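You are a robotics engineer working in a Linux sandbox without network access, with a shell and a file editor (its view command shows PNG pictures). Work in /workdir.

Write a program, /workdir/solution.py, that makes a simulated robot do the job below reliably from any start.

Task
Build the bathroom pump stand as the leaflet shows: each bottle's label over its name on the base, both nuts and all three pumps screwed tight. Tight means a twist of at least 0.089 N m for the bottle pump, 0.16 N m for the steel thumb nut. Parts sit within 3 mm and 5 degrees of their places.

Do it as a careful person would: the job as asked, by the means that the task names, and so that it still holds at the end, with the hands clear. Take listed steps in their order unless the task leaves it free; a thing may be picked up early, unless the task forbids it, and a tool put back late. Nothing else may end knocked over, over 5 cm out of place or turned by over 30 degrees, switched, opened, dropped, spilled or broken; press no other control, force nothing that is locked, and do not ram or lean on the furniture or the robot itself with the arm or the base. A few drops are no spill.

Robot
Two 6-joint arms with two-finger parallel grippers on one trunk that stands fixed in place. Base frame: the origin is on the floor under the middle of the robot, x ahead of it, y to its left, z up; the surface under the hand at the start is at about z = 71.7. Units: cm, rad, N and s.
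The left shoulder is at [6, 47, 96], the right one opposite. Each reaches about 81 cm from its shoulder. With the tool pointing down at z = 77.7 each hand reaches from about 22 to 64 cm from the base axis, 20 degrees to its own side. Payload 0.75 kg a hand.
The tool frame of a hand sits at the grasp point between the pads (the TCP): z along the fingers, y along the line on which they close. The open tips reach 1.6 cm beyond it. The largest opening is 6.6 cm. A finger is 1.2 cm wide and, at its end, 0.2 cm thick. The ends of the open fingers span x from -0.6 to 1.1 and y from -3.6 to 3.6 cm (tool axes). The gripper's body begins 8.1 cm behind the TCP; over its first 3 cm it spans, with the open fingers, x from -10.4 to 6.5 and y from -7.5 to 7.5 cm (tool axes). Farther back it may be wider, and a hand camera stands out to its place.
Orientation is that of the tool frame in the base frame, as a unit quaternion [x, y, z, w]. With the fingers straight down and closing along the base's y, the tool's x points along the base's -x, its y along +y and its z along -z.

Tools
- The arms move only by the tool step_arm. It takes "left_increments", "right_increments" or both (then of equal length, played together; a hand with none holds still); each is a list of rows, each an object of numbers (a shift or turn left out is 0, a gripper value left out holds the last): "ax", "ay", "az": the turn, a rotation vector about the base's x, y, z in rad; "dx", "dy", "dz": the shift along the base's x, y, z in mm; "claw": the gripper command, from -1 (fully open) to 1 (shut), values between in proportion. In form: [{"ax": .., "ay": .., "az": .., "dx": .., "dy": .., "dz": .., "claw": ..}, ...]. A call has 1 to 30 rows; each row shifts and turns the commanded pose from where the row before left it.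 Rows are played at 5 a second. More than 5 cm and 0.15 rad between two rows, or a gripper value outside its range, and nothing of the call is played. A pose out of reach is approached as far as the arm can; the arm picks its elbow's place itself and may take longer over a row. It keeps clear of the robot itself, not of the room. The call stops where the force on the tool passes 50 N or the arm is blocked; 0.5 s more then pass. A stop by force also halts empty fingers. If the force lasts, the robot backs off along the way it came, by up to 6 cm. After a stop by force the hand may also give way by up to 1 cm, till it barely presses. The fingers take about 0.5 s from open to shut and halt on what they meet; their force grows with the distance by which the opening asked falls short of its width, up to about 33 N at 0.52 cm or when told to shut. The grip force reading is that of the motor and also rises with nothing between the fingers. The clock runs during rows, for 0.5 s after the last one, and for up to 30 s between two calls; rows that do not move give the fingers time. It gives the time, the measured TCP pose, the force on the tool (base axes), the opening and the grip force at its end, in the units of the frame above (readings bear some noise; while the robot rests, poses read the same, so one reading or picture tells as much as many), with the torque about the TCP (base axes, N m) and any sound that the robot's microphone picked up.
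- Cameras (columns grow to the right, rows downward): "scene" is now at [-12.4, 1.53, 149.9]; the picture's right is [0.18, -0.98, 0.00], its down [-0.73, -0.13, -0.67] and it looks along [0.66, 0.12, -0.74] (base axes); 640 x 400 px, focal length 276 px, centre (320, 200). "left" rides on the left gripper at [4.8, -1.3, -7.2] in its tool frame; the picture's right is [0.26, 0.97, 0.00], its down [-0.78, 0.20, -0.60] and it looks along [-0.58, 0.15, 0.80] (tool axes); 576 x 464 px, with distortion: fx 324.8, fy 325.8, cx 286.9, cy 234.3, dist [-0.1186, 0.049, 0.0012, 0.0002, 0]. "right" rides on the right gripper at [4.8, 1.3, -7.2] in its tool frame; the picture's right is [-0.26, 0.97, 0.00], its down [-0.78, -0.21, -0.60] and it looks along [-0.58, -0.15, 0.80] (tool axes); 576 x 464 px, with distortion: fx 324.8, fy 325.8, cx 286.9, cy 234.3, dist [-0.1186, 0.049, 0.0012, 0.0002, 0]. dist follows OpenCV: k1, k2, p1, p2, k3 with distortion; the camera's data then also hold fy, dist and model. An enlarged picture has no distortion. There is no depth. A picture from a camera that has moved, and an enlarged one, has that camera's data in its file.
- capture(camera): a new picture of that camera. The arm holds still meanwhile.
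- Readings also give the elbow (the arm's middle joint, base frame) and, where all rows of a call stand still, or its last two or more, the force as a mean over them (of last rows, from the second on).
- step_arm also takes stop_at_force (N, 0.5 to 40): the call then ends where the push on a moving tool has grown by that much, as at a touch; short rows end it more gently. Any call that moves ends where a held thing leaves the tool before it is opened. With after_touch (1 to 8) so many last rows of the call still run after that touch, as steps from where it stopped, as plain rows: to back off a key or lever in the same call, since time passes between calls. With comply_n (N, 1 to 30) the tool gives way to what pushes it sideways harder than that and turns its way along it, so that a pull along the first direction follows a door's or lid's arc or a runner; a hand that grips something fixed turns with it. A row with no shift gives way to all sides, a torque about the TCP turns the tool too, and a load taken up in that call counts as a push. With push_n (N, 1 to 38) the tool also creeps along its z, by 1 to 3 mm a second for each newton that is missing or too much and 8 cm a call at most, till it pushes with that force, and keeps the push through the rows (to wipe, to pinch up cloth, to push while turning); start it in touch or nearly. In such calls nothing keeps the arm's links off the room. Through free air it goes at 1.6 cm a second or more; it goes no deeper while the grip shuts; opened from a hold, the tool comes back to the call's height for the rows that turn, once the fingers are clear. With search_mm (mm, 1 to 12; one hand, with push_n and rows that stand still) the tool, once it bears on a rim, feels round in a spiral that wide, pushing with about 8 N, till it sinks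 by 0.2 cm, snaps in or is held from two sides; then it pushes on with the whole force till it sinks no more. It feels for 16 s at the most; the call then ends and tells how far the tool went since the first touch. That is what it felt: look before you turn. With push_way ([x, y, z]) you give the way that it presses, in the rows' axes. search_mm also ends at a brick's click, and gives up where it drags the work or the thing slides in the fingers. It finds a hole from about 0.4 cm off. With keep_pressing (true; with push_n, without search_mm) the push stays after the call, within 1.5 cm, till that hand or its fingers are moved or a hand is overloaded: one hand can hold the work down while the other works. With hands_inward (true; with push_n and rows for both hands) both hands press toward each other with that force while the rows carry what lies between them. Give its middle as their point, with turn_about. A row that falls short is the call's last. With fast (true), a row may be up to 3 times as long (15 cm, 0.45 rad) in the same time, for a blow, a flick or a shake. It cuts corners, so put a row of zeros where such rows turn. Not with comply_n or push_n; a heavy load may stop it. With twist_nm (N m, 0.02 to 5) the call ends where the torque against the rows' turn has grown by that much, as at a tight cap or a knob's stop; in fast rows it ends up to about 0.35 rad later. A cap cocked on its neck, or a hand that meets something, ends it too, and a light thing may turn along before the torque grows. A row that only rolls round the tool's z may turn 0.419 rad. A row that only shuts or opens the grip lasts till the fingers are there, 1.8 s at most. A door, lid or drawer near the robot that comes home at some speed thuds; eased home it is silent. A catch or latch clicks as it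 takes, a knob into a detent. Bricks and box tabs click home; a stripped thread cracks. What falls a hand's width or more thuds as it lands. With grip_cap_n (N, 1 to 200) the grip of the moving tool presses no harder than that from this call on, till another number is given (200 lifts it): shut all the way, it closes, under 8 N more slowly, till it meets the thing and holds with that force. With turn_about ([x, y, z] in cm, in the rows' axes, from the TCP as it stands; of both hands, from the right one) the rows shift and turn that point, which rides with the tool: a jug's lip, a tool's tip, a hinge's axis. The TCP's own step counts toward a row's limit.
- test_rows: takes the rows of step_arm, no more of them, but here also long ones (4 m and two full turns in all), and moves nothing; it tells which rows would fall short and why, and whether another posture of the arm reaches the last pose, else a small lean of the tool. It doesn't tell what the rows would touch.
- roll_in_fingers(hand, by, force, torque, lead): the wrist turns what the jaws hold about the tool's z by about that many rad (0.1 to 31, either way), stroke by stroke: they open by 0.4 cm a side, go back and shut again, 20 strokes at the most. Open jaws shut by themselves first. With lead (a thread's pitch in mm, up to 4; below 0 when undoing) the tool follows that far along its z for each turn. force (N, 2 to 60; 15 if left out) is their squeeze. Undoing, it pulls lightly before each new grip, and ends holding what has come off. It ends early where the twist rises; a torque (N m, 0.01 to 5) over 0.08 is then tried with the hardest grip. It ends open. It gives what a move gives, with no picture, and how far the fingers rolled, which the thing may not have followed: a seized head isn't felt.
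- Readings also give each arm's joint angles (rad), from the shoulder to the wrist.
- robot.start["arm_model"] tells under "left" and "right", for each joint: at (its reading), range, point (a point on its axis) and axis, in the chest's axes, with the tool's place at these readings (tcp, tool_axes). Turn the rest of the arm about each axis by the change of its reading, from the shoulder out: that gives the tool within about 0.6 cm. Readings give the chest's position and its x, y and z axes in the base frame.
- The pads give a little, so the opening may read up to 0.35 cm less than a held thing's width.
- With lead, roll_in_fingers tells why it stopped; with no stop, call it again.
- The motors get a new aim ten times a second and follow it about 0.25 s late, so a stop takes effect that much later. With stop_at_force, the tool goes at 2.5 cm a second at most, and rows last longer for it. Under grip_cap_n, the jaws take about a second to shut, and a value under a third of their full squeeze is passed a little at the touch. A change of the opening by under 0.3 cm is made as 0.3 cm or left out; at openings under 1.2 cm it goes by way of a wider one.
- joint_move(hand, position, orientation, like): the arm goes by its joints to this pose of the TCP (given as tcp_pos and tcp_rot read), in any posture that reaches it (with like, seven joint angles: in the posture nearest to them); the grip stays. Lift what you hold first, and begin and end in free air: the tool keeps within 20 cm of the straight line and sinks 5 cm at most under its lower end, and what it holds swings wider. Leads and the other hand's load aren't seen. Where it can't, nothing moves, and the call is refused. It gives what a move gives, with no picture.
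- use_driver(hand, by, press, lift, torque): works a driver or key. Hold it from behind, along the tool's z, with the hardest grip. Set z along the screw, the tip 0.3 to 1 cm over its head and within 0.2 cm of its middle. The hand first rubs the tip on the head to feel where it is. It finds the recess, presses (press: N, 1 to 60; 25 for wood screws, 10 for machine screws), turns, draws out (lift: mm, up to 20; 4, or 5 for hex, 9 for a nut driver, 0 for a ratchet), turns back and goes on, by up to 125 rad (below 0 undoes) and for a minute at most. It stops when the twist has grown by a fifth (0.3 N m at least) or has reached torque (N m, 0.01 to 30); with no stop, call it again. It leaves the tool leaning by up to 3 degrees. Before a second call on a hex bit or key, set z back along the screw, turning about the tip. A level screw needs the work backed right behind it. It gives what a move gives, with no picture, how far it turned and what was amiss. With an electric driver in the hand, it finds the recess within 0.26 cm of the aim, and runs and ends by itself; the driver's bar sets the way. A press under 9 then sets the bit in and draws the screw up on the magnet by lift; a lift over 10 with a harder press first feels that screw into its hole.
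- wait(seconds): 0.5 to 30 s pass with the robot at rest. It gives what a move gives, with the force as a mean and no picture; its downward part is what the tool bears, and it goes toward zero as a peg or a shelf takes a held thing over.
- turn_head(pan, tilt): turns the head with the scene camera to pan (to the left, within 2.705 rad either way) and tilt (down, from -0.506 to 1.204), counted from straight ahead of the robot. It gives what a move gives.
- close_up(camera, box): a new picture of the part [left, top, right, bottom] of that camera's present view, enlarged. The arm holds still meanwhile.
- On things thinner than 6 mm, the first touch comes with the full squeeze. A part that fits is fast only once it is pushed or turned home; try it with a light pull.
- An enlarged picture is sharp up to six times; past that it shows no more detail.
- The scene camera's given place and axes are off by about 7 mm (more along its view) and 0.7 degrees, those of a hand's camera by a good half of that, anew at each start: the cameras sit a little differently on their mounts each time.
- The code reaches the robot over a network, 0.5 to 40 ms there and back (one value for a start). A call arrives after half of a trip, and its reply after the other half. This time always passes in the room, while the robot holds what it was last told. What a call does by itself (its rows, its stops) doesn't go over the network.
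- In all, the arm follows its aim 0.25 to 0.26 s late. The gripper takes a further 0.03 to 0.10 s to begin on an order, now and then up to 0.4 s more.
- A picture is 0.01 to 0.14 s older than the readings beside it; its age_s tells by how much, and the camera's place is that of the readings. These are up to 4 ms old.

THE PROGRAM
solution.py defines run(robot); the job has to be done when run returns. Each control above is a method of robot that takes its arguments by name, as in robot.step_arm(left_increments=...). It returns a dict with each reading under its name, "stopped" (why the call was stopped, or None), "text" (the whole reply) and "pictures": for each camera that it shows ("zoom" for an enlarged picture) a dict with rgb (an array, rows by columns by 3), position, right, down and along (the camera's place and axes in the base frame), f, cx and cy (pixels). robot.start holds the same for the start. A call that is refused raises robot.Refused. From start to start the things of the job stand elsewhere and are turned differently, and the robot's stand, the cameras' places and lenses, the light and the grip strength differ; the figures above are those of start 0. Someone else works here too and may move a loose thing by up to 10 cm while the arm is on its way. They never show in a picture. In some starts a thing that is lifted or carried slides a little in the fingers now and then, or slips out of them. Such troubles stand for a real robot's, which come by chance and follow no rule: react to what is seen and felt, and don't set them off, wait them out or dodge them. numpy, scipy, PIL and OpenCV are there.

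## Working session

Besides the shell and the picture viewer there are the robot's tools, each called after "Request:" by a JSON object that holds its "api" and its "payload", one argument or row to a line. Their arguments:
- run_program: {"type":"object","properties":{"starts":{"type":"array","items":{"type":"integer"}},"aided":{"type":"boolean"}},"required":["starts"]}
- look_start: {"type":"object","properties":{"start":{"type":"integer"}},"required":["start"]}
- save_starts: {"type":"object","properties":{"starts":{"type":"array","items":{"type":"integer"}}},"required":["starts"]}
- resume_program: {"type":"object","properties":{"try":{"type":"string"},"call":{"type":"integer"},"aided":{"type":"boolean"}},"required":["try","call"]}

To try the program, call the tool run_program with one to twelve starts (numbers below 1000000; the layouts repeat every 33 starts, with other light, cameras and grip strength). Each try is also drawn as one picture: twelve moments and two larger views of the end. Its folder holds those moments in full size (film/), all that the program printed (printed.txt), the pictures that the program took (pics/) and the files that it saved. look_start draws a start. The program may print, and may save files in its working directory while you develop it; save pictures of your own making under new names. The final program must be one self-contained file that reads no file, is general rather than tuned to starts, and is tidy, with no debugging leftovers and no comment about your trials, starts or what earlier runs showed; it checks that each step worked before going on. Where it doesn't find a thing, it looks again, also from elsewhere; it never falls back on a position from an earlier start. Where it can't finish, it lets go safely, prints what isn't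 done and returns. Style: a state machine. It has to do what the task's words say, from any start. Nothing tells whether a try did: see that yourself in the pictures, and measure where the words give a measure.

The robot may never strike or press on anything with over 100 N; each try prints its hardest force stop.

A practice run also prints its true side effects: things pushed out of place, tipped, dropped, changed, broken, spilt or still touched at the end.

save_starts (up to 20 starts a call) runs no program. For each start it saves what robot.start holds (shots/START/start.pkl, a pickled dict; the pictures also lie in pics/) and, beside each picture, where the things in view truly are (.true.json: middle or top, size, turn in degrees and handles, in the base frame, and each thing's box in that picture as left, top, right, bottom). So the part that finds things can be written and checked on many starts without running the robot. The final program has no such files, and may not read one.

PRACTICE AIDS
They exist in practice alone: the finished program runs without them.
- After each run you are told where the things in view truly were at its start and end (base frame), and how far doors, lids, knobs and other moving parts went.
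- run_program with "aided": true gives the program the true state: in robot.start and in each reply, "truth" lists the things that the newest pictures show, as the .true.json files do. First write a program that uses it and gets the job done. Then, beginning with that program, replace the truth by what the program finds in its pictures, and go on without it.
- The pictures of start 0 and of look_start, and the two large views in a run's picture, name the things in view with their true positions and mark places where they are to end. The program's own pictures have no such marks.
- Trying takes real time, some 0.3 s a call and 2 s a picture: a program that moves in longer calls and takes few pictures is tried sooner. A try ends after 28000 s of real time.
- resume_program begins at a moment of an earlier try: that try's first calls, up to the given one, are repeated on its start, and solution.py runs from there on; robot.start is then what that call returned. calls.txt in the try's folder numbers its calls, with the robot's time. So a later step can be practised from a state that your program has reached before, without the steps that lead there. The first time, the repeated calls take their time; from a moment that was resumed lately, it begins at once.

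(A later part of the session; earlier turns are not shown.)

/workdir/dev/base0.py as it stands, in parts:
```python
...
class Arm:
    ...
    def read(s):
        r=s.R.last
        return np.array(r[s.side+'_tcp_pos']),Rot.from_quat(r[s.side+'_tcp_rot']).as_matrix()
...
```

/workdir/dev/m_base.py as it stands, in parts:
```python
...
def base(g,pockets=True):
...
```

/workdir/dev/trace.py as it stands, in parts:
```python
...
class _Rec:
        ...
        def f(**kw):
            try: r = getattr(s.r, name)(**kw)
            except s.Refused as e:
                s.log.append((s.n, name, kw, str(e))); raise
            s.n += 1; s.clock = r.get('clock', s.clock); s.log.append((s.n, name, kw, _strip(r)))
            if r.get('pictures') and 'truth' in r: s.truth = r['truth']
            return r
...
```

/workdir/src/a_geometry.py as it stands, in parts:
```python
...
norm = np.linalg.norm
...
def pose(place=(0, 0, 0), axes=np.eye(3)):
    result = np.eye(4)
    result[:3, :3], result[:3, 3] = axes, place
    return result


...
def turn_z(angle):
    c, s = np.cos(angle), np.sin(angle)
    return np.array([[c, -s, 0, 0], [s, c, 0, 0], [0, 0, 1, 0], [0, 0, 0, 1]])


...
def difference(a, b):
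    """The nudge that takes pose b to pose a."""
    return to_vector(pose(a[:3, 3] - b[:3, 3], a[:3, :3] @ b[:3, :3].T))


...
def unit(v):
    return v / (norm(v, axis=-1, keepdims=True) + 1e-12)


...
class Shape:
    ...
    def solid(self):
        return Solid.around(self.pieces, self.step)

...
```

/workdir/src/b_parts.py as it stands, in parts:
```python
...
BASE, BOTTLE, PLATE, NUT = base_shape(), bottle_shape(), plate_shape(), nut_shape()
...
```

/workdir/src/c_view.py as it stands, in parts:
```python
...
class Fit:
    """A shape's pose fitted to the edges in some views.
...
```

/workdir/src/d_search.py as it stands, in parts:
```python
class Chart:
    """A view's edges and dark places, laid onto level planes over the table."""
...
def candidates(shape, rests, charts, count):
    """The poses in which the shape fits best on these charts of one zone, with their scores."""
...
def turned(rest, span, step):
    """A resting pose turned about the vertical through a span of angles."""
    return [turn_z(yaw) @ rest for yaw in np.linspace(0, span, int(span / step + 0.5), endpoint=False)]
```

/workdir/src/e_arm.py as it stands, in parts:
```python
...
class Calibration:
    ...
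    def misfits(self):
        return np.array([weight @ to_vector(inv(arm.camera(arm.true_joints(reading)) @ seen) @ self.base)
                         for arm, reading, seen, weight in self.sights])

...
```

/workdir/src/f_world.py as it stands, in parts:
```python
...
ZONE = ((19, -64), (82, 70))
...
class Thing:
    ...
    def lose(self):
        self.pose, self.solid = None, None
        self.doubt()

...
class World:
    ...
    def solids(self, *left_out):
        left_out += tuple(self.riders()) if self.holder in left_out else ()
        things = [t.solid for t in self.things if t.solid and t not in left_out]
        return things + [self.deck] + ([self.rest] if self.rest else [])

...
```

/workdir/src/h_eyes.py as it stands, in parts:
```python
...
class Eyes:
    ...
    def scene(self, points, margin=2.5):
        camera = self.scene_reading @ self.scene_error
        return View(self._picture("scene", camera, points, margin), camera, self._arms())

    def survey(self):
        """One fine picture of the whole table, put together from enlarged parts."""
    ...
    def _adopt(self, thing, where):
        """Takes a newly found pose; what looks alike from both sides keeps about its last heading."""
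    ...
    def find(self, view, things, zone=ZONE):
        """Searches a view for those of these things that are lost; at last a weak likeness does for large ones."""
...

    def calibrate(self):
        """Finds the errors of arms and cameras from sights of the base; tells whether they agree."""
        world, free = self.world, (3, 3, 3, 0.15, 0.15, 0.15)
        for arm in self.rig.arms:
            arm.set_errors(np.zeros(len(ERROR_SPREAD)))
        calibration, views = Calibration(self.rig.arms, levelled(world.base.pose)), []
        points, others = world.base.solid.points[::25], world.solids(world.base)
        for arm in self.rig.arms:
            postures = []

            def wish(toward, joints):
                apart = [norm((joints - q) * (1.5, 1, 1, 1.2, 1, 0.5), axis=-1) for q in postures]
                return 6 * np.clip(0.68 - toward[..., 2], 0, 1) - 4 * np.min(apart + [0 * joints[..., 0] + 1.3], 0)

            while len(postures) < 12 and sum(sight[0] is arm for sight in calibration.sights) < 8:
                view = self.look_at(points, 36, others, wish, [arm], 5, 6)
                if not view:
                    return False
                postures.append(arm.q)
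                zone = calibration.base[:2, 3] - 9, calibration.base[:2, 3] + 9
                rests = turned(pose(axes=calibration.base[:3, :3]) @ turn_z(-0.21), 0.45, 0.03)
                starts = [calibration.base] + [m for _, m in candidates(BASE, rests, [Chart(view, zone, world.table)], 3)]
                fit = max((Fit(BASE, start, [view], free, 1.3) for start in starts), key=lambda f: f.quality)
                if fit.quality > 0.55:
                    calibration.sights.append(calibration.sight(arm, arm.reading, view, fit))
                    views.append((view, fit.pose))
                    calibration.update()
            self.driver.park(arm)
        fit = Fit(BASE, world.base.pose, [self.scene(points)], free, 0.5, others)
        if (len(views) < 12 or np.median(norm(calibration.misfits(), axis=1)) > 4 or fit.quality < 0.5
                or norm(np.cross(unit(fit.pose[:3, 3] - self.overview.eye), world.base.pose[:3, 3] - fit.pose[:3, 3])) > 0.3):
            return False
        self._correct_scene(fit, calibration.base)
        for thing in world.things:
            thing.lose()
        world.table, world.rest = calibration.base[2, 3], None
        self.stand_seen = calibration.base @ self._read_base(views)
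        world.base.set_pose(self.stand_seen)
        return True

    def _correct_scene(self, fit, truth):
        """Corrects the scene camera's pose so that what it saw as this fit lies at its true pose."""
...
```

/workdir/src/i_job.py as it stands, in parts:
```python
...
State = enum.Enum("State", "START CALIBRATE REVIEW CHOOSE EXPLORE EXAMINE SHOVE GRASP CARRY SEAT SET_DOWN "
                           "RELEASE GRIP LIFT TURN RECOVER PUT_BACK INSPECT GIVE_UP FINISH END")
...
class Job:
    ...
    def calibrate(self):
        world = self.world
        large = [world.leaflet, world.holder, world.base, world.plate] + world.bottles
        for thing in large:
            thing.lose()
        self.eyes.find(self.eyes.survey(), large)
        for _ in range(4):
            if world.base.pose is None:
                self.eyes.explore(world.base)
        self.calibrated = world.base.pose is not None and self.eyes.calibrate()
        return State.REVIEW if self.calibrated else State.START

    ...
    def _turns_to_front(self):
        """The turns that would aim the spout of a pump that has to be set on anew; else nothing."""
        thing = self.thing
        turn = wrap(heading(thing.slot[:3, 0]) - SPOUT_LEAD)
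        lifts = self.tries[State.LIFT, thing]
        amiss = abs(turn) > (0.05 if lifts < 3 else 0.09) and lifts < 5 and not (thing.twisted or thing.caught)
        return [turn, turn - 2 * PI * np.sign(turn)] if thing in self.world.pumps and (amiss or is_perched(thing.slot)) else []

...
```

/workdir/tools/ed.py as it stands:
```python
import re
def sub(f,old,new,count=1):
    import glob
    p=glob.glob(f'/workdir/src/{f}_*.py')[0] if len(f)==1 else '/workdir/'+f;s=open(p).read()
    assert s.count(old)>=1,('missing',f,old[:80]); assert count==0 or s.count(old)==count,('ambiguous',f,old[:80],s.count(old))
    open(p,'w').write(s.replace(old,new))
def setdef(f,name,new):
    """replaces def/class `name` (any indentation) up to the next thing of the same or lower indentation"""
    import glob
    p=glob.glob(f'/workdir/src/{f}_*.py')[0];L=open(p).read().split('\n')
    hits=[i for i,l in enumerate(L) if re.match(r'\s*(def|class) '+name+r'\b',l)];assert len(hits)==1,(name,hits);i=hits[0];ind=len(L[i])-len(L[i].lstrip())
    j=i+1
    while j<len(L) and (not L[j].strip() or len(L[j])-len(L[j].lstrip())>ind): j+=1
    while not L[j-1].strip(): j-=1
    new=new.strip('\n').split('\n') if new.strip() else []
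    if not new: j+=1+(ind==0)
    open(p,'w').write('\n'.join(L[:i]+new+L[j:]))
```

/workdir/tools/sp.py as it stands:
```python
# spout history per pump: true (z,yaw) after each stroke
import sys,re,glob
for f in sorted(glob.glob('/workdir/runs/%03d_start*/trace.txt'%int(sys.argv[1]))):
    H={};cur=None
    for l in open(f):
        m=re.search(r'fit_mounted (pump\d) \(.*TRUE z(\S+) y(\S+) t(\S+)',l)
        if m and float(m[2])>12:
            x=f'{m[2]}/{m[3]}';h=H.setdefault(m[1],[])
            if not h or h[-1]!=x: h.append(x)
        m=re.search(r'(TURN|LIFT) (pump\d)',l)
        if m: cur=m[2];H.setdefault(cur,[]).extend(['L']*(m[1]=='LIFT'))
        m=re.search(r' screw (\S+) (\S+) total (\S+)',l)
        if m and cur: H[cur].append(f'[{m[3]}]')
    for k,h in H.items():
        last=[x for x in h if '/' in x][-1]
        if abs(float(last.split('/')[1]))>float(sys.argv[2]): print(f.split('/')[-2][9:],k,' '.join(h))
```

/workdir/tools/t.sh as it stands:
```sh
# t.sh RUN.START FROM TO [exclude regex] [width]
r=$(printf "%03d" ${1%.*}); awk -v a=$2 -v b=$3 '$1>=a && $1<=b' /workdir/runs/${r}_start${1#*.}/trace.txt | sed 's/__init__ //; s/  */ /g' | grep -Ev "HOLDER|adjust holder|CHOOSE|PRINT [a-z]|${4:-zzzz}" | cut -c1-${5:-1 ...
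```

```bash
cd /workdir && cat > /tmp/e.py <<'E'
exec(open('/workdir/tools/ed.py').read())
sub('h','''    def calibrate(self):
        """Finds the errors of arms and cameras from sights of the base; tells whether they agree."""
        world, free = self.world, (3, 3, 3, 0.15, 0.15, 0.15)
''','''    def _fit_base(self, view, guess=None):
        """Fits the base, near a guess or anywhere, in a view whose camera may be centimetres off; or None."""
        zone, rests, starts = ZONE, self.world.base.kind.rests[0], []
        if guess is not None:
            zone, starts = (guess[:2, 3] - 9, guess[:2, 3] + 9), [guess]
            rests = turned(pose(axes=guess[:3, :3]) @ turn_z(-0.21), 0.45, 0.03)
        for _, where in candidates(BASE, rests, [Chart(view, zone, self.world.table)], 3):
            starts += [pose(nearer * unit(view.eye - where[:3, 3])) @ where for nearer in (0, -2.2, 2.2)]
        fits = [Fit(BASE, start, [view], (3, 3, 3, 0.15, 0.15, 0.15), 1.1) for start in starts]
        return max((fit for fit in fits if fit.quality > 0.5), key=lambda fit: fit.quality, default=None)

    def first_survey(self):
        """Finds the large things, on a table that is as high as the scene camera shows the base."""
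        world, view = self.world, self.survey()
        for thing in world.things:
            thing.lose()
        fit = self._fit_base(view)
        if fit:
            world.table = fit.pose[2, 3]
            self._adopt(world.base, fit.pose)
        self.find(view, [world.leaflet, world.holder, world.base, world.plate] + world.bottles)

    def calibrate(self):
        """Finds the errors of arms and cameras from sights of the base; tells whether they agree."""
        world = self.world
''')
sub('h','''        points, others = world.base.solid.points[::25], world.solids(world.base)
        for arm in self.rig.arms:
            postures = []
''','''        points, others = world.base.solid.points[::25], world.solids(world.base)

        def from_afar():
            view = self.scene(points, 3.5)
            view.screens += others
            return self._fit_base(view, world.base.pose)

        before = from_afar()
        for arm in self.rig.arms if before else []:
            postures = []
''')
sub('h','''                zone = calibration.base[:2, 3] - 9, calibration.base[:2, 3] + 9
                rests = turned(pose(axes=calibration.base[:3, :3]) @ turn_z(-0.21), 0.45, 0.03)
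                starts = [calibration.base] + [m for _, m in candidates(BASE, rests, [Chart(view, zone, world.table)], 3)]
                fit = max((Fit(BASE, start, [view], free, 1.3) for start in starts), key=lambda f: f.quality)
                if fit.quality > 0.55:
''','''                fit = self._fit_base(view, calibration.base)
                if fit and fit.quality > 0.55:
''')
sub('h','''        fit = Fit(BASE, world.base.pose, [self.scene(points)], free, 0.5, others)
        if (len(views) < 12 or np.median(norm(calibration.misfits(), axis=1)) > 4 or fit.quality < 0.5
                or norm(np.cross(unit(fit.pose[:3, 3] - self.overview.eye), world.base.pose[:3, 3] - fit.pose[:3, 3])) > 0.3):
            return False
        self._correct_scene(fit, calibration.base)
''','''        after = len(views) >= 12 and np.median(norm(calibration.misfits(), axis=1)) < 4 and from_afar()
        sight = unit(world.base.pose[:3, 3] - self.overview.eye)
        if not after or norm(np.cross(sight, difference(after.pose, before.pose)[:3])) > 0.3:
            return False
        self._correct_scene(after, calibration.base)
''')
sub('i','''        large = [world.leaflet, world.holder, world.base, world.plate] + world.bottles
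        for thing in large:
            thing.lose()
        self.eyes.find(self.eyes.survey(), large)
''','''        self.eyes.first_survey()
''')
E
python3 /tmp/e.py; grep -n "self.table" src/f_world.py | head -5; grep -n "overview" src/*.py; sh tools/t.sh 41.35 985 1050 'fit<|lower|twist|steer|press' 220 | tail -40
```

```text
103:        self.table, self.deck, self.rest = 72.0, DECK.at(shift(z=shoulder_height)), None
240:        vacated = thing.solid.distance(self.grid + UP * (self.table + 0.3)) < 2.5
245:                points = outline + (x, y, self.table)
251:                        poses.append(shift(x, y, self.table) @ turn)
src/h_eyes.py:157:        self.overview, self.refuted, self.stand_seen, self.drift = None, [], None, None
src/h_eyes.py:198:        self.overview = View(stitch(parts), whole.camera, self._arms())
src/h_eyes.py:199:        return self.overview
src/h_eyes.py:602:        sight = unit(world.base.pose[:3, 3] - self.overview.eye)
1018 1124 stroke pump0 r w3.0 t0 o1.4 c0.0 slot6 [-0.5 5.3] for [6.28] 
1021 1128 see_stand (35.16,0.03,71.72 y-76.2 t0.0) ERR[ 0.16 -0.28 0.02] y-76 t0 drift[ 0.07 -0.14 0. ] 0.15 
1021 1128 fit_mounted pump0 (6.22,0.03,13.79 y-3.1 t1.0) TRUE z13.7 y-2 t0 
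1021 1128 GRIP pump0
1021 1128 stroke pump0 r w3.0 t0 o1.4 c0.0 slot6 [-3.6 2.1] for [-0.08 6.2 ] 
1024 1131 see_stand (34.95,0.08,71.71 y-76.4 t0.0) ERR[-0.05 -0.22 0.01] y-76 t0 drift[-0.15 -0.08 -0. ] 0.01 
1024 1131 fit_mounted pump0 (6.16,-0.11,13.78 y-0.8 t1.1) TRUE z13.7 y-2 t0 
1024 1131 GRIP pump0
1024 1131 stroke pump0 r w3.0 t0 o1.4 c0.0 slot6 [-0.5 5.3] for [6.28] 
1027 1135 see_stand (35.15,0.08,71.71 y-76.2 t0.0) ERR[ 0.15 -0.22 0.01] y-76 t0 drift[ 0.05 -0.09 -0. ] 0.16 
1027 1135 fit_mounted pump0 (6.29,-0.07,13.80 y-1.5 t0.7) TRUE z13.7 y-2 t0 
1027 1135 GRIP pump0
1027 1135 stroke pump0 r w3.0 t0 o1.4 c0.0 slot6 [-3.6 2.1] for [-0.06 6.23] 
1030 1138 see_stand (34.96,0.07,71.71 y-76.3 t0.0) ERR[-0.04 -0.23 0.01] y-76 t0 drift[-0.14 -0.1 -0. ] 0.14 
1030 1138 fit_mounted pump0 (6.18,-0.08,13.73 y-0.6 t1.0) TRUE z13.7 y-2 t0 
1030 1138 GRIP pump0
1030 1138 stroke pump0 r w3.0 t0 o1.4 c0.0 slot6 [-0.5 5.3] for [6.28] 
1033 1142 see_stand (35.13,0.13,71.71 y-76.3 t0.0) ERR[ 0.13 -0.17 0.01] y-76 t0 drift[ 0.03 -0.04 -0. ] 0.14 
1033 1142 fit_mounted pump0 (6.31,-0.06,13.74 y-1.6 t0.9) TRUE z13.7 y-2 t0 
1033 1142 GRIP pump0
1033 1142 stroke pump0 r w3.0 t0 o1.4 c0.0 slot6 [-3.6 2.1] for [-0.06 6.23] 
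1036 1146 see_stand (34.92,0.10,71.71 y-76.2 t0.0) ERR[-0.08 -0.2 0.01] y-76 t0 drift[-0.18 -0.07 -0.01] 0.21 
1036 1146 fit_mounted pump0 (6.18,-0.08,13.77 y-0.7 t0.8) TRUE z13.7 y-2 t0 
1036 1146 GRIP pump0
1036 1146 stroke pump0 r w3.0 t0 o1.4 c0.0 slot6 [-0.5 5.3] for [6.28] 
1039 1149 see_stand (35.12,0.10,71.71 y-76.3 t0.0) ERR[ 0.12 -0.2 0.01] y-76 t0 drift[ 0.02 -0.07 -0. ] 0.12 
1039 1149 fit_mounted pump0 (6.29,-0.07,13.80 y-1.4 t0.8) TRUE z13.7 y-2 t0 
1039 1149 GRIP pump0
1039 1149 stroke pump0 r w3.0 t0 o1.4 c0.0 slot6 [-3.6 2.1] for [-0.05 6.23] 
1042 1153 see_stand (34.91,0.09,71.71 y-76.2 t0.0) ERR[-0.09 -0.21 0.01] y-76 t0 drift[-0.19 -0.08 -0.01] 0.23 
1042 1153 fit_mounted pump0 (6.17,-0.10,13.74 y-0.9 t1.4) TRUE z13.7 y-2 t0 
1042 1153 GRIP pump0
1042 1153 stroke pump0 r w3.0 t0 o1.4 c0.0 slot6 [-0.5 5.3] for [6.28] 
1045 1156 see_stand (35.13,0.12,71.71 y-76.2 t0.0) ERR[ 0.13 -0.18 0.01] y-76 t0 drift[ 0.03 -0.05 -0. ] 0.15 
1045 1156 fit_mounted pump0 (6.30,-0.07,13.74 y-1.7 t0.9) TRUE z13.7 y-2 t0 
1045 1156 GRIP pump0
1045 1156 stroke pump0 r w3.0 t0 o1.4 c0.0 slot6 [-3.6 2.1] for [-0.06 6.22] 
1045 1156 GIVE_UP pump0
1045 1156 FINISH pump0
1046 1161 PRINT Not done: the pump isn't tight; the pump isn't in place
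```

```bash
cd /workdir && cat > /tmp/e.py <<'E'
exec(open('/workdir/tools/ed.py').read())
sub('i','''        lifts = self.tries[State.LIFT, thing]
        amiss = abs(turn) > (0.05 if lifts < 3 else 0.09) and lifts < 5 and not (thing.twisted or thing.caught)
''','''        free = self.tries[State.LIFT, thing] < 5 and not (thing.twisted or thing.caught)
        amiss = free and abs(turn) > 0.04 + 0.006 * self.tries[thing]
''')
E
python3 /tmp/e.py; python3 tools/sp.py 41 10 | cut -c1-400; python3 tools/tq.py 41 44 45 49 | cut -c1-200
```

```text
49 pump2 13.7/139 L 13.7/140 [5.8] 13.4/169 [8.9] 13.2/-9 [12.1] 13.0/167 [12.6] 12.9/140
44 392 nut1 38.2 T grip33.4 i0.09 base0 slipnan | 6 2 1 1 3 3 20 27 39
44 582 nut0 38.6 T grip32.8 i0.10 base0 slipnan | 22 16 25 39
44 789 pump0 12.7 T grip20.0 i0.10 base0 slip2 | 5 -2 -2 0 -1 1 7 8 40
44 992 pump1 12.7 T grip18.7 i0.10 base0 slip3 | 1 2 33
44 1173 pump2 12.7 T grip19.5 i0.10 base0 slip4 | -0 4 -1 3 1 5 9 18 39
45 406 nut0 38.0 T grip32.8 i0.12 base0 slipnan | -2 -4 -2 -3 2 15 20 28 28
45 633 nut1 38.2 T grip33.3 i0.12 base0 slipnan | 1 -4 -2 -0 -0 9 23 28 34
45 792 pump0 12.6 T grip20.0 i0.12 base0 slip1 | 2 2 0 5 11 15 17 20 20
45 956 pump1 11.3 T grip19.3 i0.12 base0 slip4 | 1 1 3 7 16 15 16 44
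45 1133 pump2 12.8 T grip19.2 i0.13 base0 slip1 | -2 5 5 13 18 15 13 16 19
49 377 nut0 38.9 T grip33.2 i0.10 base0 slipnan | 4 9 10 10 10 9 13 21 32
49 573 nut1 38.1 T grip32.8 i0.11 base1 slipnan | -2 -1 2 -4 6 11 18 28 31
49 717 pump1 12.7 T grip18.7 i0.11 base0 slip2 | -6 -4 -0 -4 1 -0 3 4 30
49 856 pump0 12.6 T grip19.5 i0.11 base0 slip2 | 3 1 3 4 -3 12 4 18 26
49 1030 pump2 12.6 T grip19.3 i0.09 base0 slip3 | 8 9 10 31
```

```bash
cd /workdir && cat tools/tq.py; sh tools/t.sh 41.45 1085 1140 'fit<|lower|steer' 200 | tail -50
```

```text
# tq.py RUN [starts]: last torques before each stop, with true turn of part and base
import sys,glob,re,pickle,numpy as np
w180=lambda a:(a+180)%360-180
for d in sorted(glob.glob('/workdir/runs/%03d_start*'%int(sys.argv[1])),key=lambda d:int(d.split('start')[1])):
    if sys.argv[2:] and d.split('start')[1] not in sys.argv[2:]: continue
    T=[];w='';L={x[0]:x for x in pickle.load(open(d+'/log.pkl','rb'))[1] if not isinstance(x[3],str)}
    def tr(n,step,key,near):
        while n in L:
            r=L[n][3];c=[t for t in r.get('truth',[]) if t['name'].startswith(key)] if r['pictures'] else []
            if c:
                t=min(c,key=lambda t:np.linalg.norm(np.array(t['centre'][:2])-near))
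                if key.startswith('pump') or np.linalg.norm(np.array(t['centre'][:2])-near)<3.5: return t['yaw']
            n+=step
        return np.nan
    for l in open(d+'/trace.txt'):
        p=l.split()
        if len(p)<4: continue
        if p[2]=='TURN': w=p[3];T=[];n0=int(p[0])
        if p[2]=='set_opening': side=p[3];g=p[7]
        if p[2]=='twist': T.append(float(p[5]))
        if p[2]=='screw' and p[4]=='True':
            i=float(p[10]);n=int(p[0]);near=np.array(L[n][3][side+'_tcp_pos'][:2]);key='steel' if w[0]=='n' else 'bottle pump'
            hand=abs(np.degrees(L[n][3][side+'_joint angles'][6]-L[n0+1][3][side+'_joint angles'][6]))
            slip=w180(hand+tr(n,1,key,near)-tr(n0,-1,key,near)) if w[0]=='p' else np.nan
            print(d.split('start')[1],p[0],w,p[6],p[8][0],g,f"i{i:.2f} base{w180(tr(n,1,'pump stand b',near)-tr(n0,-1,'pump stand b',near)):.0f} slip{slip:.0f} |",' '.join(f'{100*(t-i):.0f}' for t in T[-9:]))
1085 1179 TURN pump2
1086 1180 set_opening left 0.0 -> 2.96 grip18.4 
1087 1181 press miss d[0.11 -0.07 0.40|-0.1 -0.3 -0.0] F[-7.3, 7.8, 3.7] 
1088 1182 twist 1.20 torque 0.09 z85.58 
1089 1183 twist 1.20 torque 0.16 z85.49 
1090 1184 twist 0.80 torque 0.16 z85.45 
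1090 1184 screw 3.20 False total 6.9 tight False idle 0.131 
1095 1188 see_stand (37.60,5.09,71.82 y-95.4 t0.0) ERR[ 0. -0.11 0.12] y-96 t0 drift[ 0.11 -0.13 0. ] 0.01 
1095 1188 fit_mounted pump2 (-6.18,0.03,13.40 y-31.2 t0.9) TRUE z13.3 y-30 t0 
1095 1188 GRIP pump2
1095 1188 stroke pump2 l w3.0 t0 o1.4 c0.0 slot-6 [-2.7 3.1] for [6.28] 
1098 1191 see_stand (37.46,5.15,71.82 y-95.4 t0.0) ERR[-0.14 -0.05 0.12] y-96 t0 drift[-0.03 -0.07 0. ] -0.03 
1098 1191 fit_mounted pump2 (-6.19,0.00,13.31 y-31.2 t1.0) TRUE z13.3 y-30 t0 
1100 1196 TURN pump2
1101 1197 set_opening left 0.0 -> 2.96 grip19.1 
1102 1198 press miss d[0.02 -0.02 0.25|-0.1 -0.0 -0.1] F[-3.8, 3.3, 4.3] 
1103 1199 twist 1.20 torque 0.09 z84.98 
1104 1200 twist 1.20 torque 0.14 z84.90 
1105 1201 twist 0.70 torque 0.16 z84.87 
1105 1201 screw 3.10 False total 10.0 tight False idle 0.131 
1110 1204 see_stand (37.62,5.12,71.82 y-95.4 t0.0) ERR[ 0.02 -0.08 0.12] y-96 t0 drift[ 0.13 -0.1 0. ] -0.03 
1110 1204 fit_mounted pump2 (-6.20,0.06,13.16 y151.9 t1.7) TRUE z13.1 y152 t0 
1110 1204 GRIP pump2
1110 1204 stroke pump2 l w3.0 t0 o1.4 c0.0 slot-6 [-2.6 3.1] for [6.28] 
1113 1208 see_stand (37.48,5.24,71.82 y-95.4 t0.0) ERR[-0.12 0.04 0.12] y-96 t0 drift[-0.01 0.02 0. ] -0.02 
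1113 1208 fit_mounted pump2 (-6.19,-0.13,13.31 y152.2 t0.2) TRUE z13.1 y152 t0 
1115 1212 TURN pump2
1116 1213 set_opening left 0.0 -> 2.96 grip19.2 
1117 1214 press miss d[0.08 -0.04 0.24|0.1 0.1 0.0] F[-7.0, 8.6, 5.2] 
1118 1215 twist 0.50 torque 0.08 z85.15 
1119 1216 twist 0.20 torque 0.12 z85.14 
1120 1217 twist 0.20 torque 0.09 z85.12 
1121 1218 twist 0.20 torque 0.12 z85.09 
1122 1218 twist 0.20 torque 0.08 z85.10 
1123 1219 twist 0.20 torque 0.10 z85.06 
1124 1220 twist 0.20 torque 0.10 z85.06 
1125 1220 twist 0.20 torque 0.11 z85.06 
1126 1221 twist 0.20 torque 0.18 z85.04 
1127 1222 twist 0.20 torque 0.18 z85.05 
1128 1223 twist 0.20 torque 0.26 z85.03 
1129 1223 twist 0.07 torque 0.31 z85.03 
1130 1224 twist 0.07 torque 0.28 z85.03 
1131 1225 twist 0.07 torque 0.26 z85.04 
1132 1226 twist 0.07 torque 0.29 z85.04 
1133 1226 twist 0.07 torque 0.32 z85.03 
1133 1226 screw 2.85 True total 12.8 tight True idle 0.131 
1138 1230 see_stand (37.59,5.14,71.82 y-95.3 t0.0) ERR[-0.01 -0.06 0.12] y-96 t0 drift[ 0.11 -0.09 0. ] 0.03 
1138 1230 fit_mounted pump2 (-6.21,0.04,13.01 y-9.7 t1.2) TRUE z12.9 y-9 t0 
1138 1230 REVIEW pump2
```

```bash
cd /workdir && cat src/e_arm.py | sed -n 130,356p
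```

```text
    def __init__(self, rig, side):
        super().__init__(side, rig.reply)
        self.rig, self.load, self.idle_torque = rig, None, None
        self.forget_command()

    @property
    def reading(self):
        return self.joint_reading(self.rig.reply)

    @property
    def q(self):
        return self.true_joints(self.reading)

    @property
    def tool(self):
        return self.forward(self.q)

    @property
    def opening(self):
        return self.rig.reply[self.side + "_gripper_width"]

    @property
    def holds(self):
        return self.load is not None and self.opening > max(0.06, 0.6 * self.load.grasp.width - 0.15)

    @staticmethod
    def command_for(goal, step):
        """The command that brings the joints to rest at this reading, at the end of this step."""
        weight = weight_on_joints(goal)
        lead = np.sign(step) * (np.abs(step) > 2e-4) * (FRICTION + FRICTION_BY_WEIGHT * np.abs(weight))
        return goal - SAG * weight + lead

    def forget_command(self, push=(0, 0, 0)):
        """Takes the command from the readings, after the robot has set it by itself while pushing this way."""
        self.goal = self.reading
        self.aim = self.command_for(self.goal, np.linalg.lstsq(self.jacobian(self.goal), np.r_[push, 0, 0, 0])[0])

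    def take_stock(self):
        """With nothing touching the hand, learns from where the joints rest where the command stands."""
        lag, self.goal = self.goal - self.reading, self.reading
        distance = norm(self.jacobian(self.goal)[:3] @ lag)
        self.aim = self.aim - lag / max(1.0, distance / 1.6)
        if distance > 2.4:
            raise Mishap("the hand is held back")

    def rows(self, path, fast=False):
        rows, (longest, widest) = [], (14.0, 0.43) if fast else (4.7, 0.14)
        for q in path:
            goal = self.reading_for(q)
            aim = self.command_for(goal, goal - self.goal)
            change = difference(self.nominal(aim), self.nominal(self.aim))
            count = int(max(norm(change[:3]) / longest, norm(change[3:]) / widest)) + 1
            tools = [self.nominal(a) for a in np.linspace(self.aim, aim, count + 1)]
            for before, after in zip(tools, tools[1:]):
                numbers = difference(after, before) * (10, 10, 10, 1, 1, 1)
                rows.append(dict(zip(("dx", "dy", "dz", "ax", "ay", "az"), numbers.tolist())))
            self.goal, self.aim = goal, aim
        return rows

    def play(self, rows, **options):
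        for first in range(0, len(rows), 30):
            reply = self.rig.call("step_arm", **{self.side + "_increments": rows[first:first + 30]}, **options)
            if reply["stopped"] or "out of reach" in reply["text"]:
                self.forget_command()
                if reply["stopped"] or len(rows) > 1:
                    raise Mishap(reply["stopped"] or "out of reach")

    def follow(self, path, free=True, fast=False, rest=1, **options):
        """Runs through a list of true joint angles; free tells that nothing touches the hand."""
        if fast:
            options["fast"] = True
        self.play(self.rows(path, fast) + [{"dx": 0.0}] * rest, **options)
        if free:
            self.take_stock()

    def sweep(self, a, b, length=4.0, angle=0.13):
        """Joint angles from a (left out) to b, so close that the tool moves little between them."""
        tools = [self.forward(q) for q in np.linspace(a, b, 5)]
        changes = np.array([difference(m, n) for m, n in zip(tools, tools[1:])])
        count = int(4 * max(norm(changes[:, :3], axis=1).max() / length, norm(changes[:, 3:], axis=1).max() / angle))
        return list(np.linspace(a, b, count + 2)[1:])

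    def glide(self, postures):
        """Moves swiftly through these postures, easing off at each."""
        path = []
        for a, b in zip(postures, postures[1:]):
            count = len(self.sweep(a, b, 6.0 if self.load else 8.0, 0.28 if self.load else 0.38)) + 2
            pace = np.minimum(np.minimum(np.arange(count), np.arange(count)[::-1]) + 1, 3)
            path += list(a + np.outer(np.cumsum(pace) / pace.sum(), b - a))
        self.follow(path, fast=True)

    def passable(self, path):
        """Tells for each posture of a path whether it follows smoothly, and strains no joint's range anew."""
        smooth = np.abs(np.diff(path, axis=0, prepend=path[:1])).max(1) < 0.5
        return smooth & (self.slack(path) > np.minimum(self.slack(path[0]), 0) - 0.025).all(1)

    def line(self, a, b, length=1.0):
        """Joint angles that take the tool straight from pose a (left out) to b."""
        change = difference(b, a)
        count = int(max(norm(change[:3]) / length, norm(change[3:]) / 0.1)) + 1
        path = self.inverse(np.array([nudged(a, change * k / count) for k in range(count + 1)]))
        if not self.passable(path).all():
            raise Mishap("the arm has no straight way to its aim")
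        return list(path[1:])

    def fine_step(self, q, held, target, leeway):
        """Joint angles near q that bring the frame held in the hand to its target.

        The waist and the elbow stick and slip, so they are left out where the leeway (a nudge)
        allows it.
        """
        for joints in ([3, 4], [3, 4, 5], [1, 3, 4], [1, 3, 4, 5], [0, 1, 3, 4, 5], list(range(6))):
            result = q.copy()
            for _ in range(3):
                tool = self.forward(result)
                slope = self.jacobian(result)
                slope[:3] += np.cross(slope[3:].T, tool[:3, :3] @ held[:3, 3]).T
                miss = difference(target, tool @ held)
                result[joints] += np.linalg.lstsq(slope[:, joints] / leeway[:, None], miss / leeway)[0]
            if (np.abs(difference(target, self.forward(result) @ held)) < leeway).all():
                break
        if np.abs(result - q).max() > 0.5:
            raise Mishap("the arm has no way to its aim")
        return result

    def steer(self, held, target, leeway, tolerance, tries):
        """In free air, corrects the arm till the held frame is sideways within the tolerance; gives its miss."""
        miss, stalled = difference(target, self.tool @ held), 0.0
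        for _ in range(tries):
            if norm(miss[:2]) < tolerance and (np.abs(miss[2:]) < leeway[2:]).all():
                break
            step = self.fine_step(self.q, held, target, leeway) - self.q
            step[4] *= 0.5 if abs(step[4]) < 0.006 else 1
            self.follow(self.sweep(self.q, self.q + step, 1.2))
            miss = difference(target, self.tool @ held)
            stalled += miss[:3]
            if norm(stalled) > 2.4:
                raise Mishap("the hand is held back")
        return miss

    def press(self, held, target, leeway, length=0.4):
        """Leads the held frame toward a target that it may not get to; gives where it got."""
        start = self.true_joints(self.goal)
        self.follow(self.sweep(start, self.fine_step(start, held, target, leeway), length), free=False)
        return self.tool @ held

    def relax(self):
        """Stops pressing, so that the hand won't jump when it lets go."""
        self.goal = self.reading
        self.follow([self.q], free=False, rest=0)

    def set_opening(self, width, **options):
        self.play([{"claw": float(np.clip(1 - 2 * width / FULL_OPENING, -1, 1))}], **options)

    def twist(self, held, angle):
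        """Turns the held frame clockwise about its z axis; gives the torque that then acts against it."""
        q = self.true_joints(self.goal)
        start = self.forward(q) @ held
        targets = np.array([start @ turn_z(-step) for step in np.linspace(0, angle, int(abs(angle) / 0.41) + 2)[1:]])
        path = self.inverse(targets @ inv(held))
        if not (self.slack(path) > -0.07).all():
            raise Mishap("the hand can't turn that far")
        if abs(held[2, 2]) > 0.998:
            leeway = np.array([0.01, 0.01, 0.1, 0.06, 0.06, 0.01])
            path = [self.fine_step(np.r_[q[:3], exact[3:]], held, target, leeway) for exact, target in zip(path, targets)]
        self.follow(path, free=False, fast=True, rest=0)
        return -np.dot(self.rig.reply[self.side + "_wrist_torque"], self.tool_reading(self.rig.reply)[:3, 2])

    def feel_idling(self):
        """In free air, learns the torque that the wrist reads from its own friction."""
        way = max((1, -1), key=lambda w: self.slack(self.q + (0, 0, 0, 0, 0, 0.4 * w * self.sign))[5:].min())
        self.idle_torque = np.mean([abs(self.twist(turn_x(PI), way * angle)) for angle in [0.1] * 4 + [-0.1] * 4])

    def parts(self, q, opening):
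        """The solids of fingers, palm and forearm."""
        _, elbow, _, tool = self.frames(q)
        return [fingers_solid(round(opening, 1)).at(tool), PALM.at(tool), FOREARM_SOLID.at(elbow)]


class Rig:
    """The robot, its last readings and its two arms."""

    def __init__(self, robot):
        self.robot, self.reply = robot, robot.start
        self.arms = [Arm(self, "left"), Arm(self, "right")]

    def call(self, name, **arguments):
        reply = getattr(self.robot, name)(**arguments)
        if "left_tcp_pos" in reply:
            self.reply = reply
        return reply


class Calibration:
    """Finds the errors of both arms, and the base's pose, from hand-camera sights of the base."""

    BASE_SPREAD = np.array([1.5, 1.5, 1.5, 0.03])
    SIGHT_FLOOR = np.diag(np.square([0.03, 0.03, 0.03, 0.0015, 0.0015, 0.0015]))

    def __init__(self, arms, base):
        self.arms, self.first_base, self.base = list(arms), base, base
        self.sights, self.state = [], np.zeros(4 + 2 * len(ERROR_SPREAD))

    def sight(self, arm, reading, view, fit):
        """A fit as the base's pose in the camera, with the matrix that weighs its error."""
        axes = np.kron(np.eye(2), fit.pose[:3, :3])
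        covariance = 4 * np.linalg.inv(axes.T @ fit.information @ axes + 0.1 * np.eye(6)) + self.SIGHT_FLOOR
        weight = np.linalg.cholesky(np.linalg.inv(covariance)).T
        return arm, reading, inv(view.camera) @ fit.pose, weight

    def _adopt(self, state):
        x, y, z, yaw = state[:4] * self.BASE_SPREAD
        self.state, self.base = state, nudged(self.first_base, np.array([x, y, z, 0, 0, yaw]))
        for arm, errors in zip(self.arms, state[4:].reshape(2, -1)):
            arm.set_errors(errors * ERROR_SPREAD)

    def misfits(self):
        return np.array([weight @ to_vector(inv(arm.camera(arm.true_joints(reading)) @ seen) @ self.base)
                         for arm, reading, seen, weight in self.sights])

    def update(self):
        def residuals(state):
            self._adopt(state)
            misfits = self.misfits()
            return np.r_[(misfits / (1 + (misfits ** 2).sum(1, keepdims=True) / 16) ** 0.4).ravel(), state]

        self._adopt(least_squares(residuals, self.state, method="lm", xtol=1e-4, ftol=1e-4).x)
```

```bash
cd /workdir && grep -n "LIFT" runs/041_start49/trace.txt | tail -3; n=$(grep "LIFT" runs/041_start49/trace.txt | tail -1 | awk '{print $1}'); sh tools/t.sh 41.49 $((n-30)) $((n+14)) 'fit<' 200 | tail -50
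```

```text
733: 624    690 LIFT pump1
1122: 768    833 LIFT pump0
1512: 944   1016 LIFT pump2
 916 986 see_load (28.45,17.78,97.37 y36.3 t0.6) ERR[ 0.75 -0.21 0.47] y36 t1 open2.98 
 918 986 see_stand (26.12,12.12,72.37 y-113.7 t0.0) ERR[ 0.52 -0.18 0.07] y-113 t0 drift[0.11 0.06 0.05] -0.21 
 919 987 steer 1 steps, miss d[0.07 0.03 0.05|0.4 0.0 0.3] 
 920 989 press miss d[0.07 0.07 -0.02|0.7 0.8 -1.2] F[-3.7, 1.4, 2.4] 
 920 989 lower to 9.30 at 9.28 
 921 991 press miss d[0.15 -0.02 -0.02|-0.2 0.3 0.3] F[1.6, -1.1, 2.2] 
 921 991 lower to 7.60 at 7.58 
 922 994 press miss d[0.23 0.09 -0.02|0.1 -0.1 0.2] F[1.8, 0.3, 2.8] 
 922 994 lower to 1.70 at 1.68 
 923 996 press miss d[0.13 -0.21 0.75|-0.8 0.6 -0.3] F[-3.5, 3.9, 13.8] 
 923 996 lower to -0.30 at 0.45 
 924 998 press miss d[0.10 -0.06 -0.09|-0.3 -0.0 -0.0] F[5.2, -3.7, -6.2] 
 924 998 lower to 1.80 at 1.71 
 926 998 see_load (28.81,17.81,87.62 y36.0 t1.3) ERR[ 0.81 -0.33 0.33] y27 t0 open2.94 
 928 998 see_stand (26.12,12.12,72.38 y-113.6 t0.0) ERR[ 0.52 -0.18 0.08] y-113 t0 drift[0.1 0.06 0.06] -0.15 
 931 1001 steer 3 steps, miss d[0.03 -0.01 -0.02|-0.2 0.3 -0.7] 
 932 1003 press miss d[0.04 -0.11 0.63|-0.7 1.0 -0.9] F[-2.2, 2.6, 11.7] 
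 932 1003 lower to -0.30 at 0.33 
 932 1003 RELEASE pump2
 937 1006 see_stand (26.11,12.11,72.38 y-113.6 t0.0) ERR[ 0.51 -0.2 0.08] y-113 t0 drift[0.11 0.06 0.06] -0.11 
 937 1006 fit_mounted pump2 (-6.23,-0.05,13.71 y138.9 t0.2) TRUE z13.7 y139 t0 
 937 1006 GRIP pump2
 937 1006 stroke pump2 l w3.0 t0 o1.4 c0.0 slot-6 [-3.1 2.6] for [ 2.39 -3.89] 
 941 1011 see_stand (26.01,12.06,72.32 y-113.6 t0.0) ERR[ 0.41 -0.24 0.02] y-113 t0 drift[-0. 0.01 0. ] -0.11 
 941 1011 fit_mounted pump2 (-6.22,-0.05,13.70 y139.5 t1.6) TRUE z13.7 y139 t0 
 942 1014 steer 0 steps, miss d[-0.10 0.05 0.01|0.1 0.3 0.1] 
 944 1016 steer 1 steps, miss d[0.03 -0.05 -0.08|0.2 0.2 -0.3] 
 944 1016 LIFT pump2
 945 1017 set_opening left 0.0 -> 2.92 grip33.7 
 946 1019 press miss d[-0.47 0.45 -1.36|1.5 1.3 -0.3] F[-0.7, -2.8, -21.8] 
 946 1019 lower to 1.70 at 0.34 
 948 1019 see_stand (25.98,12.58,72.32 y-111.9 t0.0) ERR[ 0.68 -0.12 -0.18] y-112 t1 drift[-0. 0.01 0. ] -0.11 
 949 1021 press miss d[-0.01 -0.05 0.05|0.3 0.3 0.2] F[2.4, -5.1, 6.8] 
 949 1021 lower to 0.00 at 0.05 
 949 1021 RELEASE pump2
 954 1025 see_stand (25.80,12.57,72.32 y-112.4 t0.0) ERR[ 0.4 -0.23 0.02] y-112 t0 drift[-0.02 0. 0. ] -0.16 
 954 1025 fit_mounted pump2 (-6.22,0.06,13.65 y140.3 t1.1) TRUE z13.7 y140 t0 
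 954 1025 GRIP pump2
 954 1025 stroke pump2 l w3.0 t0 o1.4 c0.0 slot-6 [-0. 5.8] for [6.28] 
 957 1029 see_stand (25.90,12.50,72.32 y-112.3 t0.0) ERR[ 0.5 -0.3 0.02] y-112 t0 drift[ 0.08 -0.07 0. ] -0.06 
 957 1029 fit_mounted pump2 (-6.22,0.07,13.68 y139.8 t0.5) TRUE z13.7 y140 t0 
 958 1030 twist 0.10 torque 0.15 z95.09 
```

```bash
cd /workdir && for d in runs/03[3-9]_* runs/04[01]_*; do awk -v d=$d '$3=="LIFT"{f=1;next} f&&$3=="press"{p=$0} f&&$3=="lower"{print d,$1,$7,substr(p,index(p,"F[")); f=0}' $d/trace.txt 2>/dev/null; done | awk '{n++; if($3<1.3)print} END{print n}'; sh tools/t.sh 41.48 100 128 'fit<' 200 | tail -30
```

```text
runs/033_start1 725 0.42 F[-1.5, 2.9, -21.2] 
runs/033_start1 740 0.34 F[-0.7, 0.4, -22.0] 
runs/033_start1 756 0.68 F[-2.6, 1.4, -20.7] 
runs/033_start1 774 0.41 F[-0.9, 0.2, -21.8] 
runs/033_start1 789 0.41 F[-1.3, -0.4, -22.7] 
runs/033_start11 691 1.12 F[2.1, 3.3, -4.7] 
runs/033_start11 878 1.11 F[1.0, -0.8, -5.4] 
runs/033_start14 924 1.28 F[8.6, 19.4, 0.3] 
runs/033_start2 1099 1.22 F[1.3, -1.8, -5.0] 
runs/033_start2 1259 1.14 F[1.5, 2.0, -4.6] 
runs/033_start4 659 1.25 F[2.8, -4.4, -4.1] 
runs/033_start4 846 1.08 F[5.4, 11.5, -3.3] 
runs/033_start4 924 1.01 F[2.9, 5.0, -4.3] 
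runs/033_start7 662 1.17 F[6.5, -7.0, -2.3] 
runs/033_start9 872 0.96 F[5.6, -8.7, -3.9] 
runs/034_start2 598 1.22 F[2.1, 2.4, -5.1] 
runs/037_start3 889 1.29 F[2.4, -3.4, -5.6] 
runs/037_start7 621 1.22 F[1.7, -2.0, -6.1] 
runs/041_start49 946 0.34 F[-0.7, -2.8, -21.8] 
116
 103 174 find leaflet(66,33) holder(49,-12) base(26,19) body(35,64) conditioner(54,22) shampoo(32,44) plate(41,29) nut0(47,11) nut1(59,12) pump0(45,-27) pump1(46,-11) pump2(53,-27) 
 103 174 find leaflet(66,33) holder(49,-12) base(26,19) body(35,64) conditioner(54,22) shampoo(32,44) plate(41,29) nut0(47,11) nut1(59,12) pump0(45,-27) pump1(46,-11) pump2(53,-27) 
 103 174 examine pump0 (44.63,-27.16,72.65 y22.9 t89.9) ERR[ 0.16 -0.35 0.08] y113 t90 w0.00 frontTrue 
 103 174 SHOVE -
 103 174 stroke nut l w1.2 t0 o1.4 c0.0 slot12 [-1.9 3.8] for [0] 
 108 182 see_stand (25.95,18.47,71.26 y127.8 t0.0) ERR[ 0.55 -0.33 0.06] y128 t0 drift[ 0.07 -0.05 0.01] -0.12 
 111 185 steer 2 steps, miss d[0.04 0.02 -0.10|-0.5 -0.4 -0.2] 
 112 186 !! SHOVE - Mishap('out of reach') @ play<follow<reach<shove
 112 186 RECOVER -
 114 190 REVIEW -
 120 190 find leaflet(66,33) holder(49,-12) base(26,19) body(35,64) conditioner(54,22) shampoo(32,44) plate(41,29) nut0(47,11) nut1(59,12) pump0(45,-27) pump1(46,-11) pump2(53,-27) 
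 120 190 find leaflet(66,33) holder(49,-12) base(26,19) body(35,64) conditioner(54,22) shampoo(32,44) plate(41,29) nut0(47,11) nut1(59,12) pump0(45,-27) pump1(46,-11) pump2(53,-27) 
 120 190 SHOVE -
 120 190 stroke nut l w1.2 t0 o1.4 c0.0 slot12 [-1.9 3.8] for [0] 
 124 194 see_stand (25.94,18.45,71.26 y127.7 t0.0) ERR[ 0.54 -0.35 0.06] y128 t0 drift[ 0.06 -0.07 0.01] -0.16 
 125 196 steer 0 steps, miss d[0.03 -0.10 -0.14|-0.1 -0.1 -0.3] 
 126 197 !! SHOVE - Mishap('out of reach') @ play<follow<reach<shove
 126 197 RECOVER -
 128 201 REVIEW -
```

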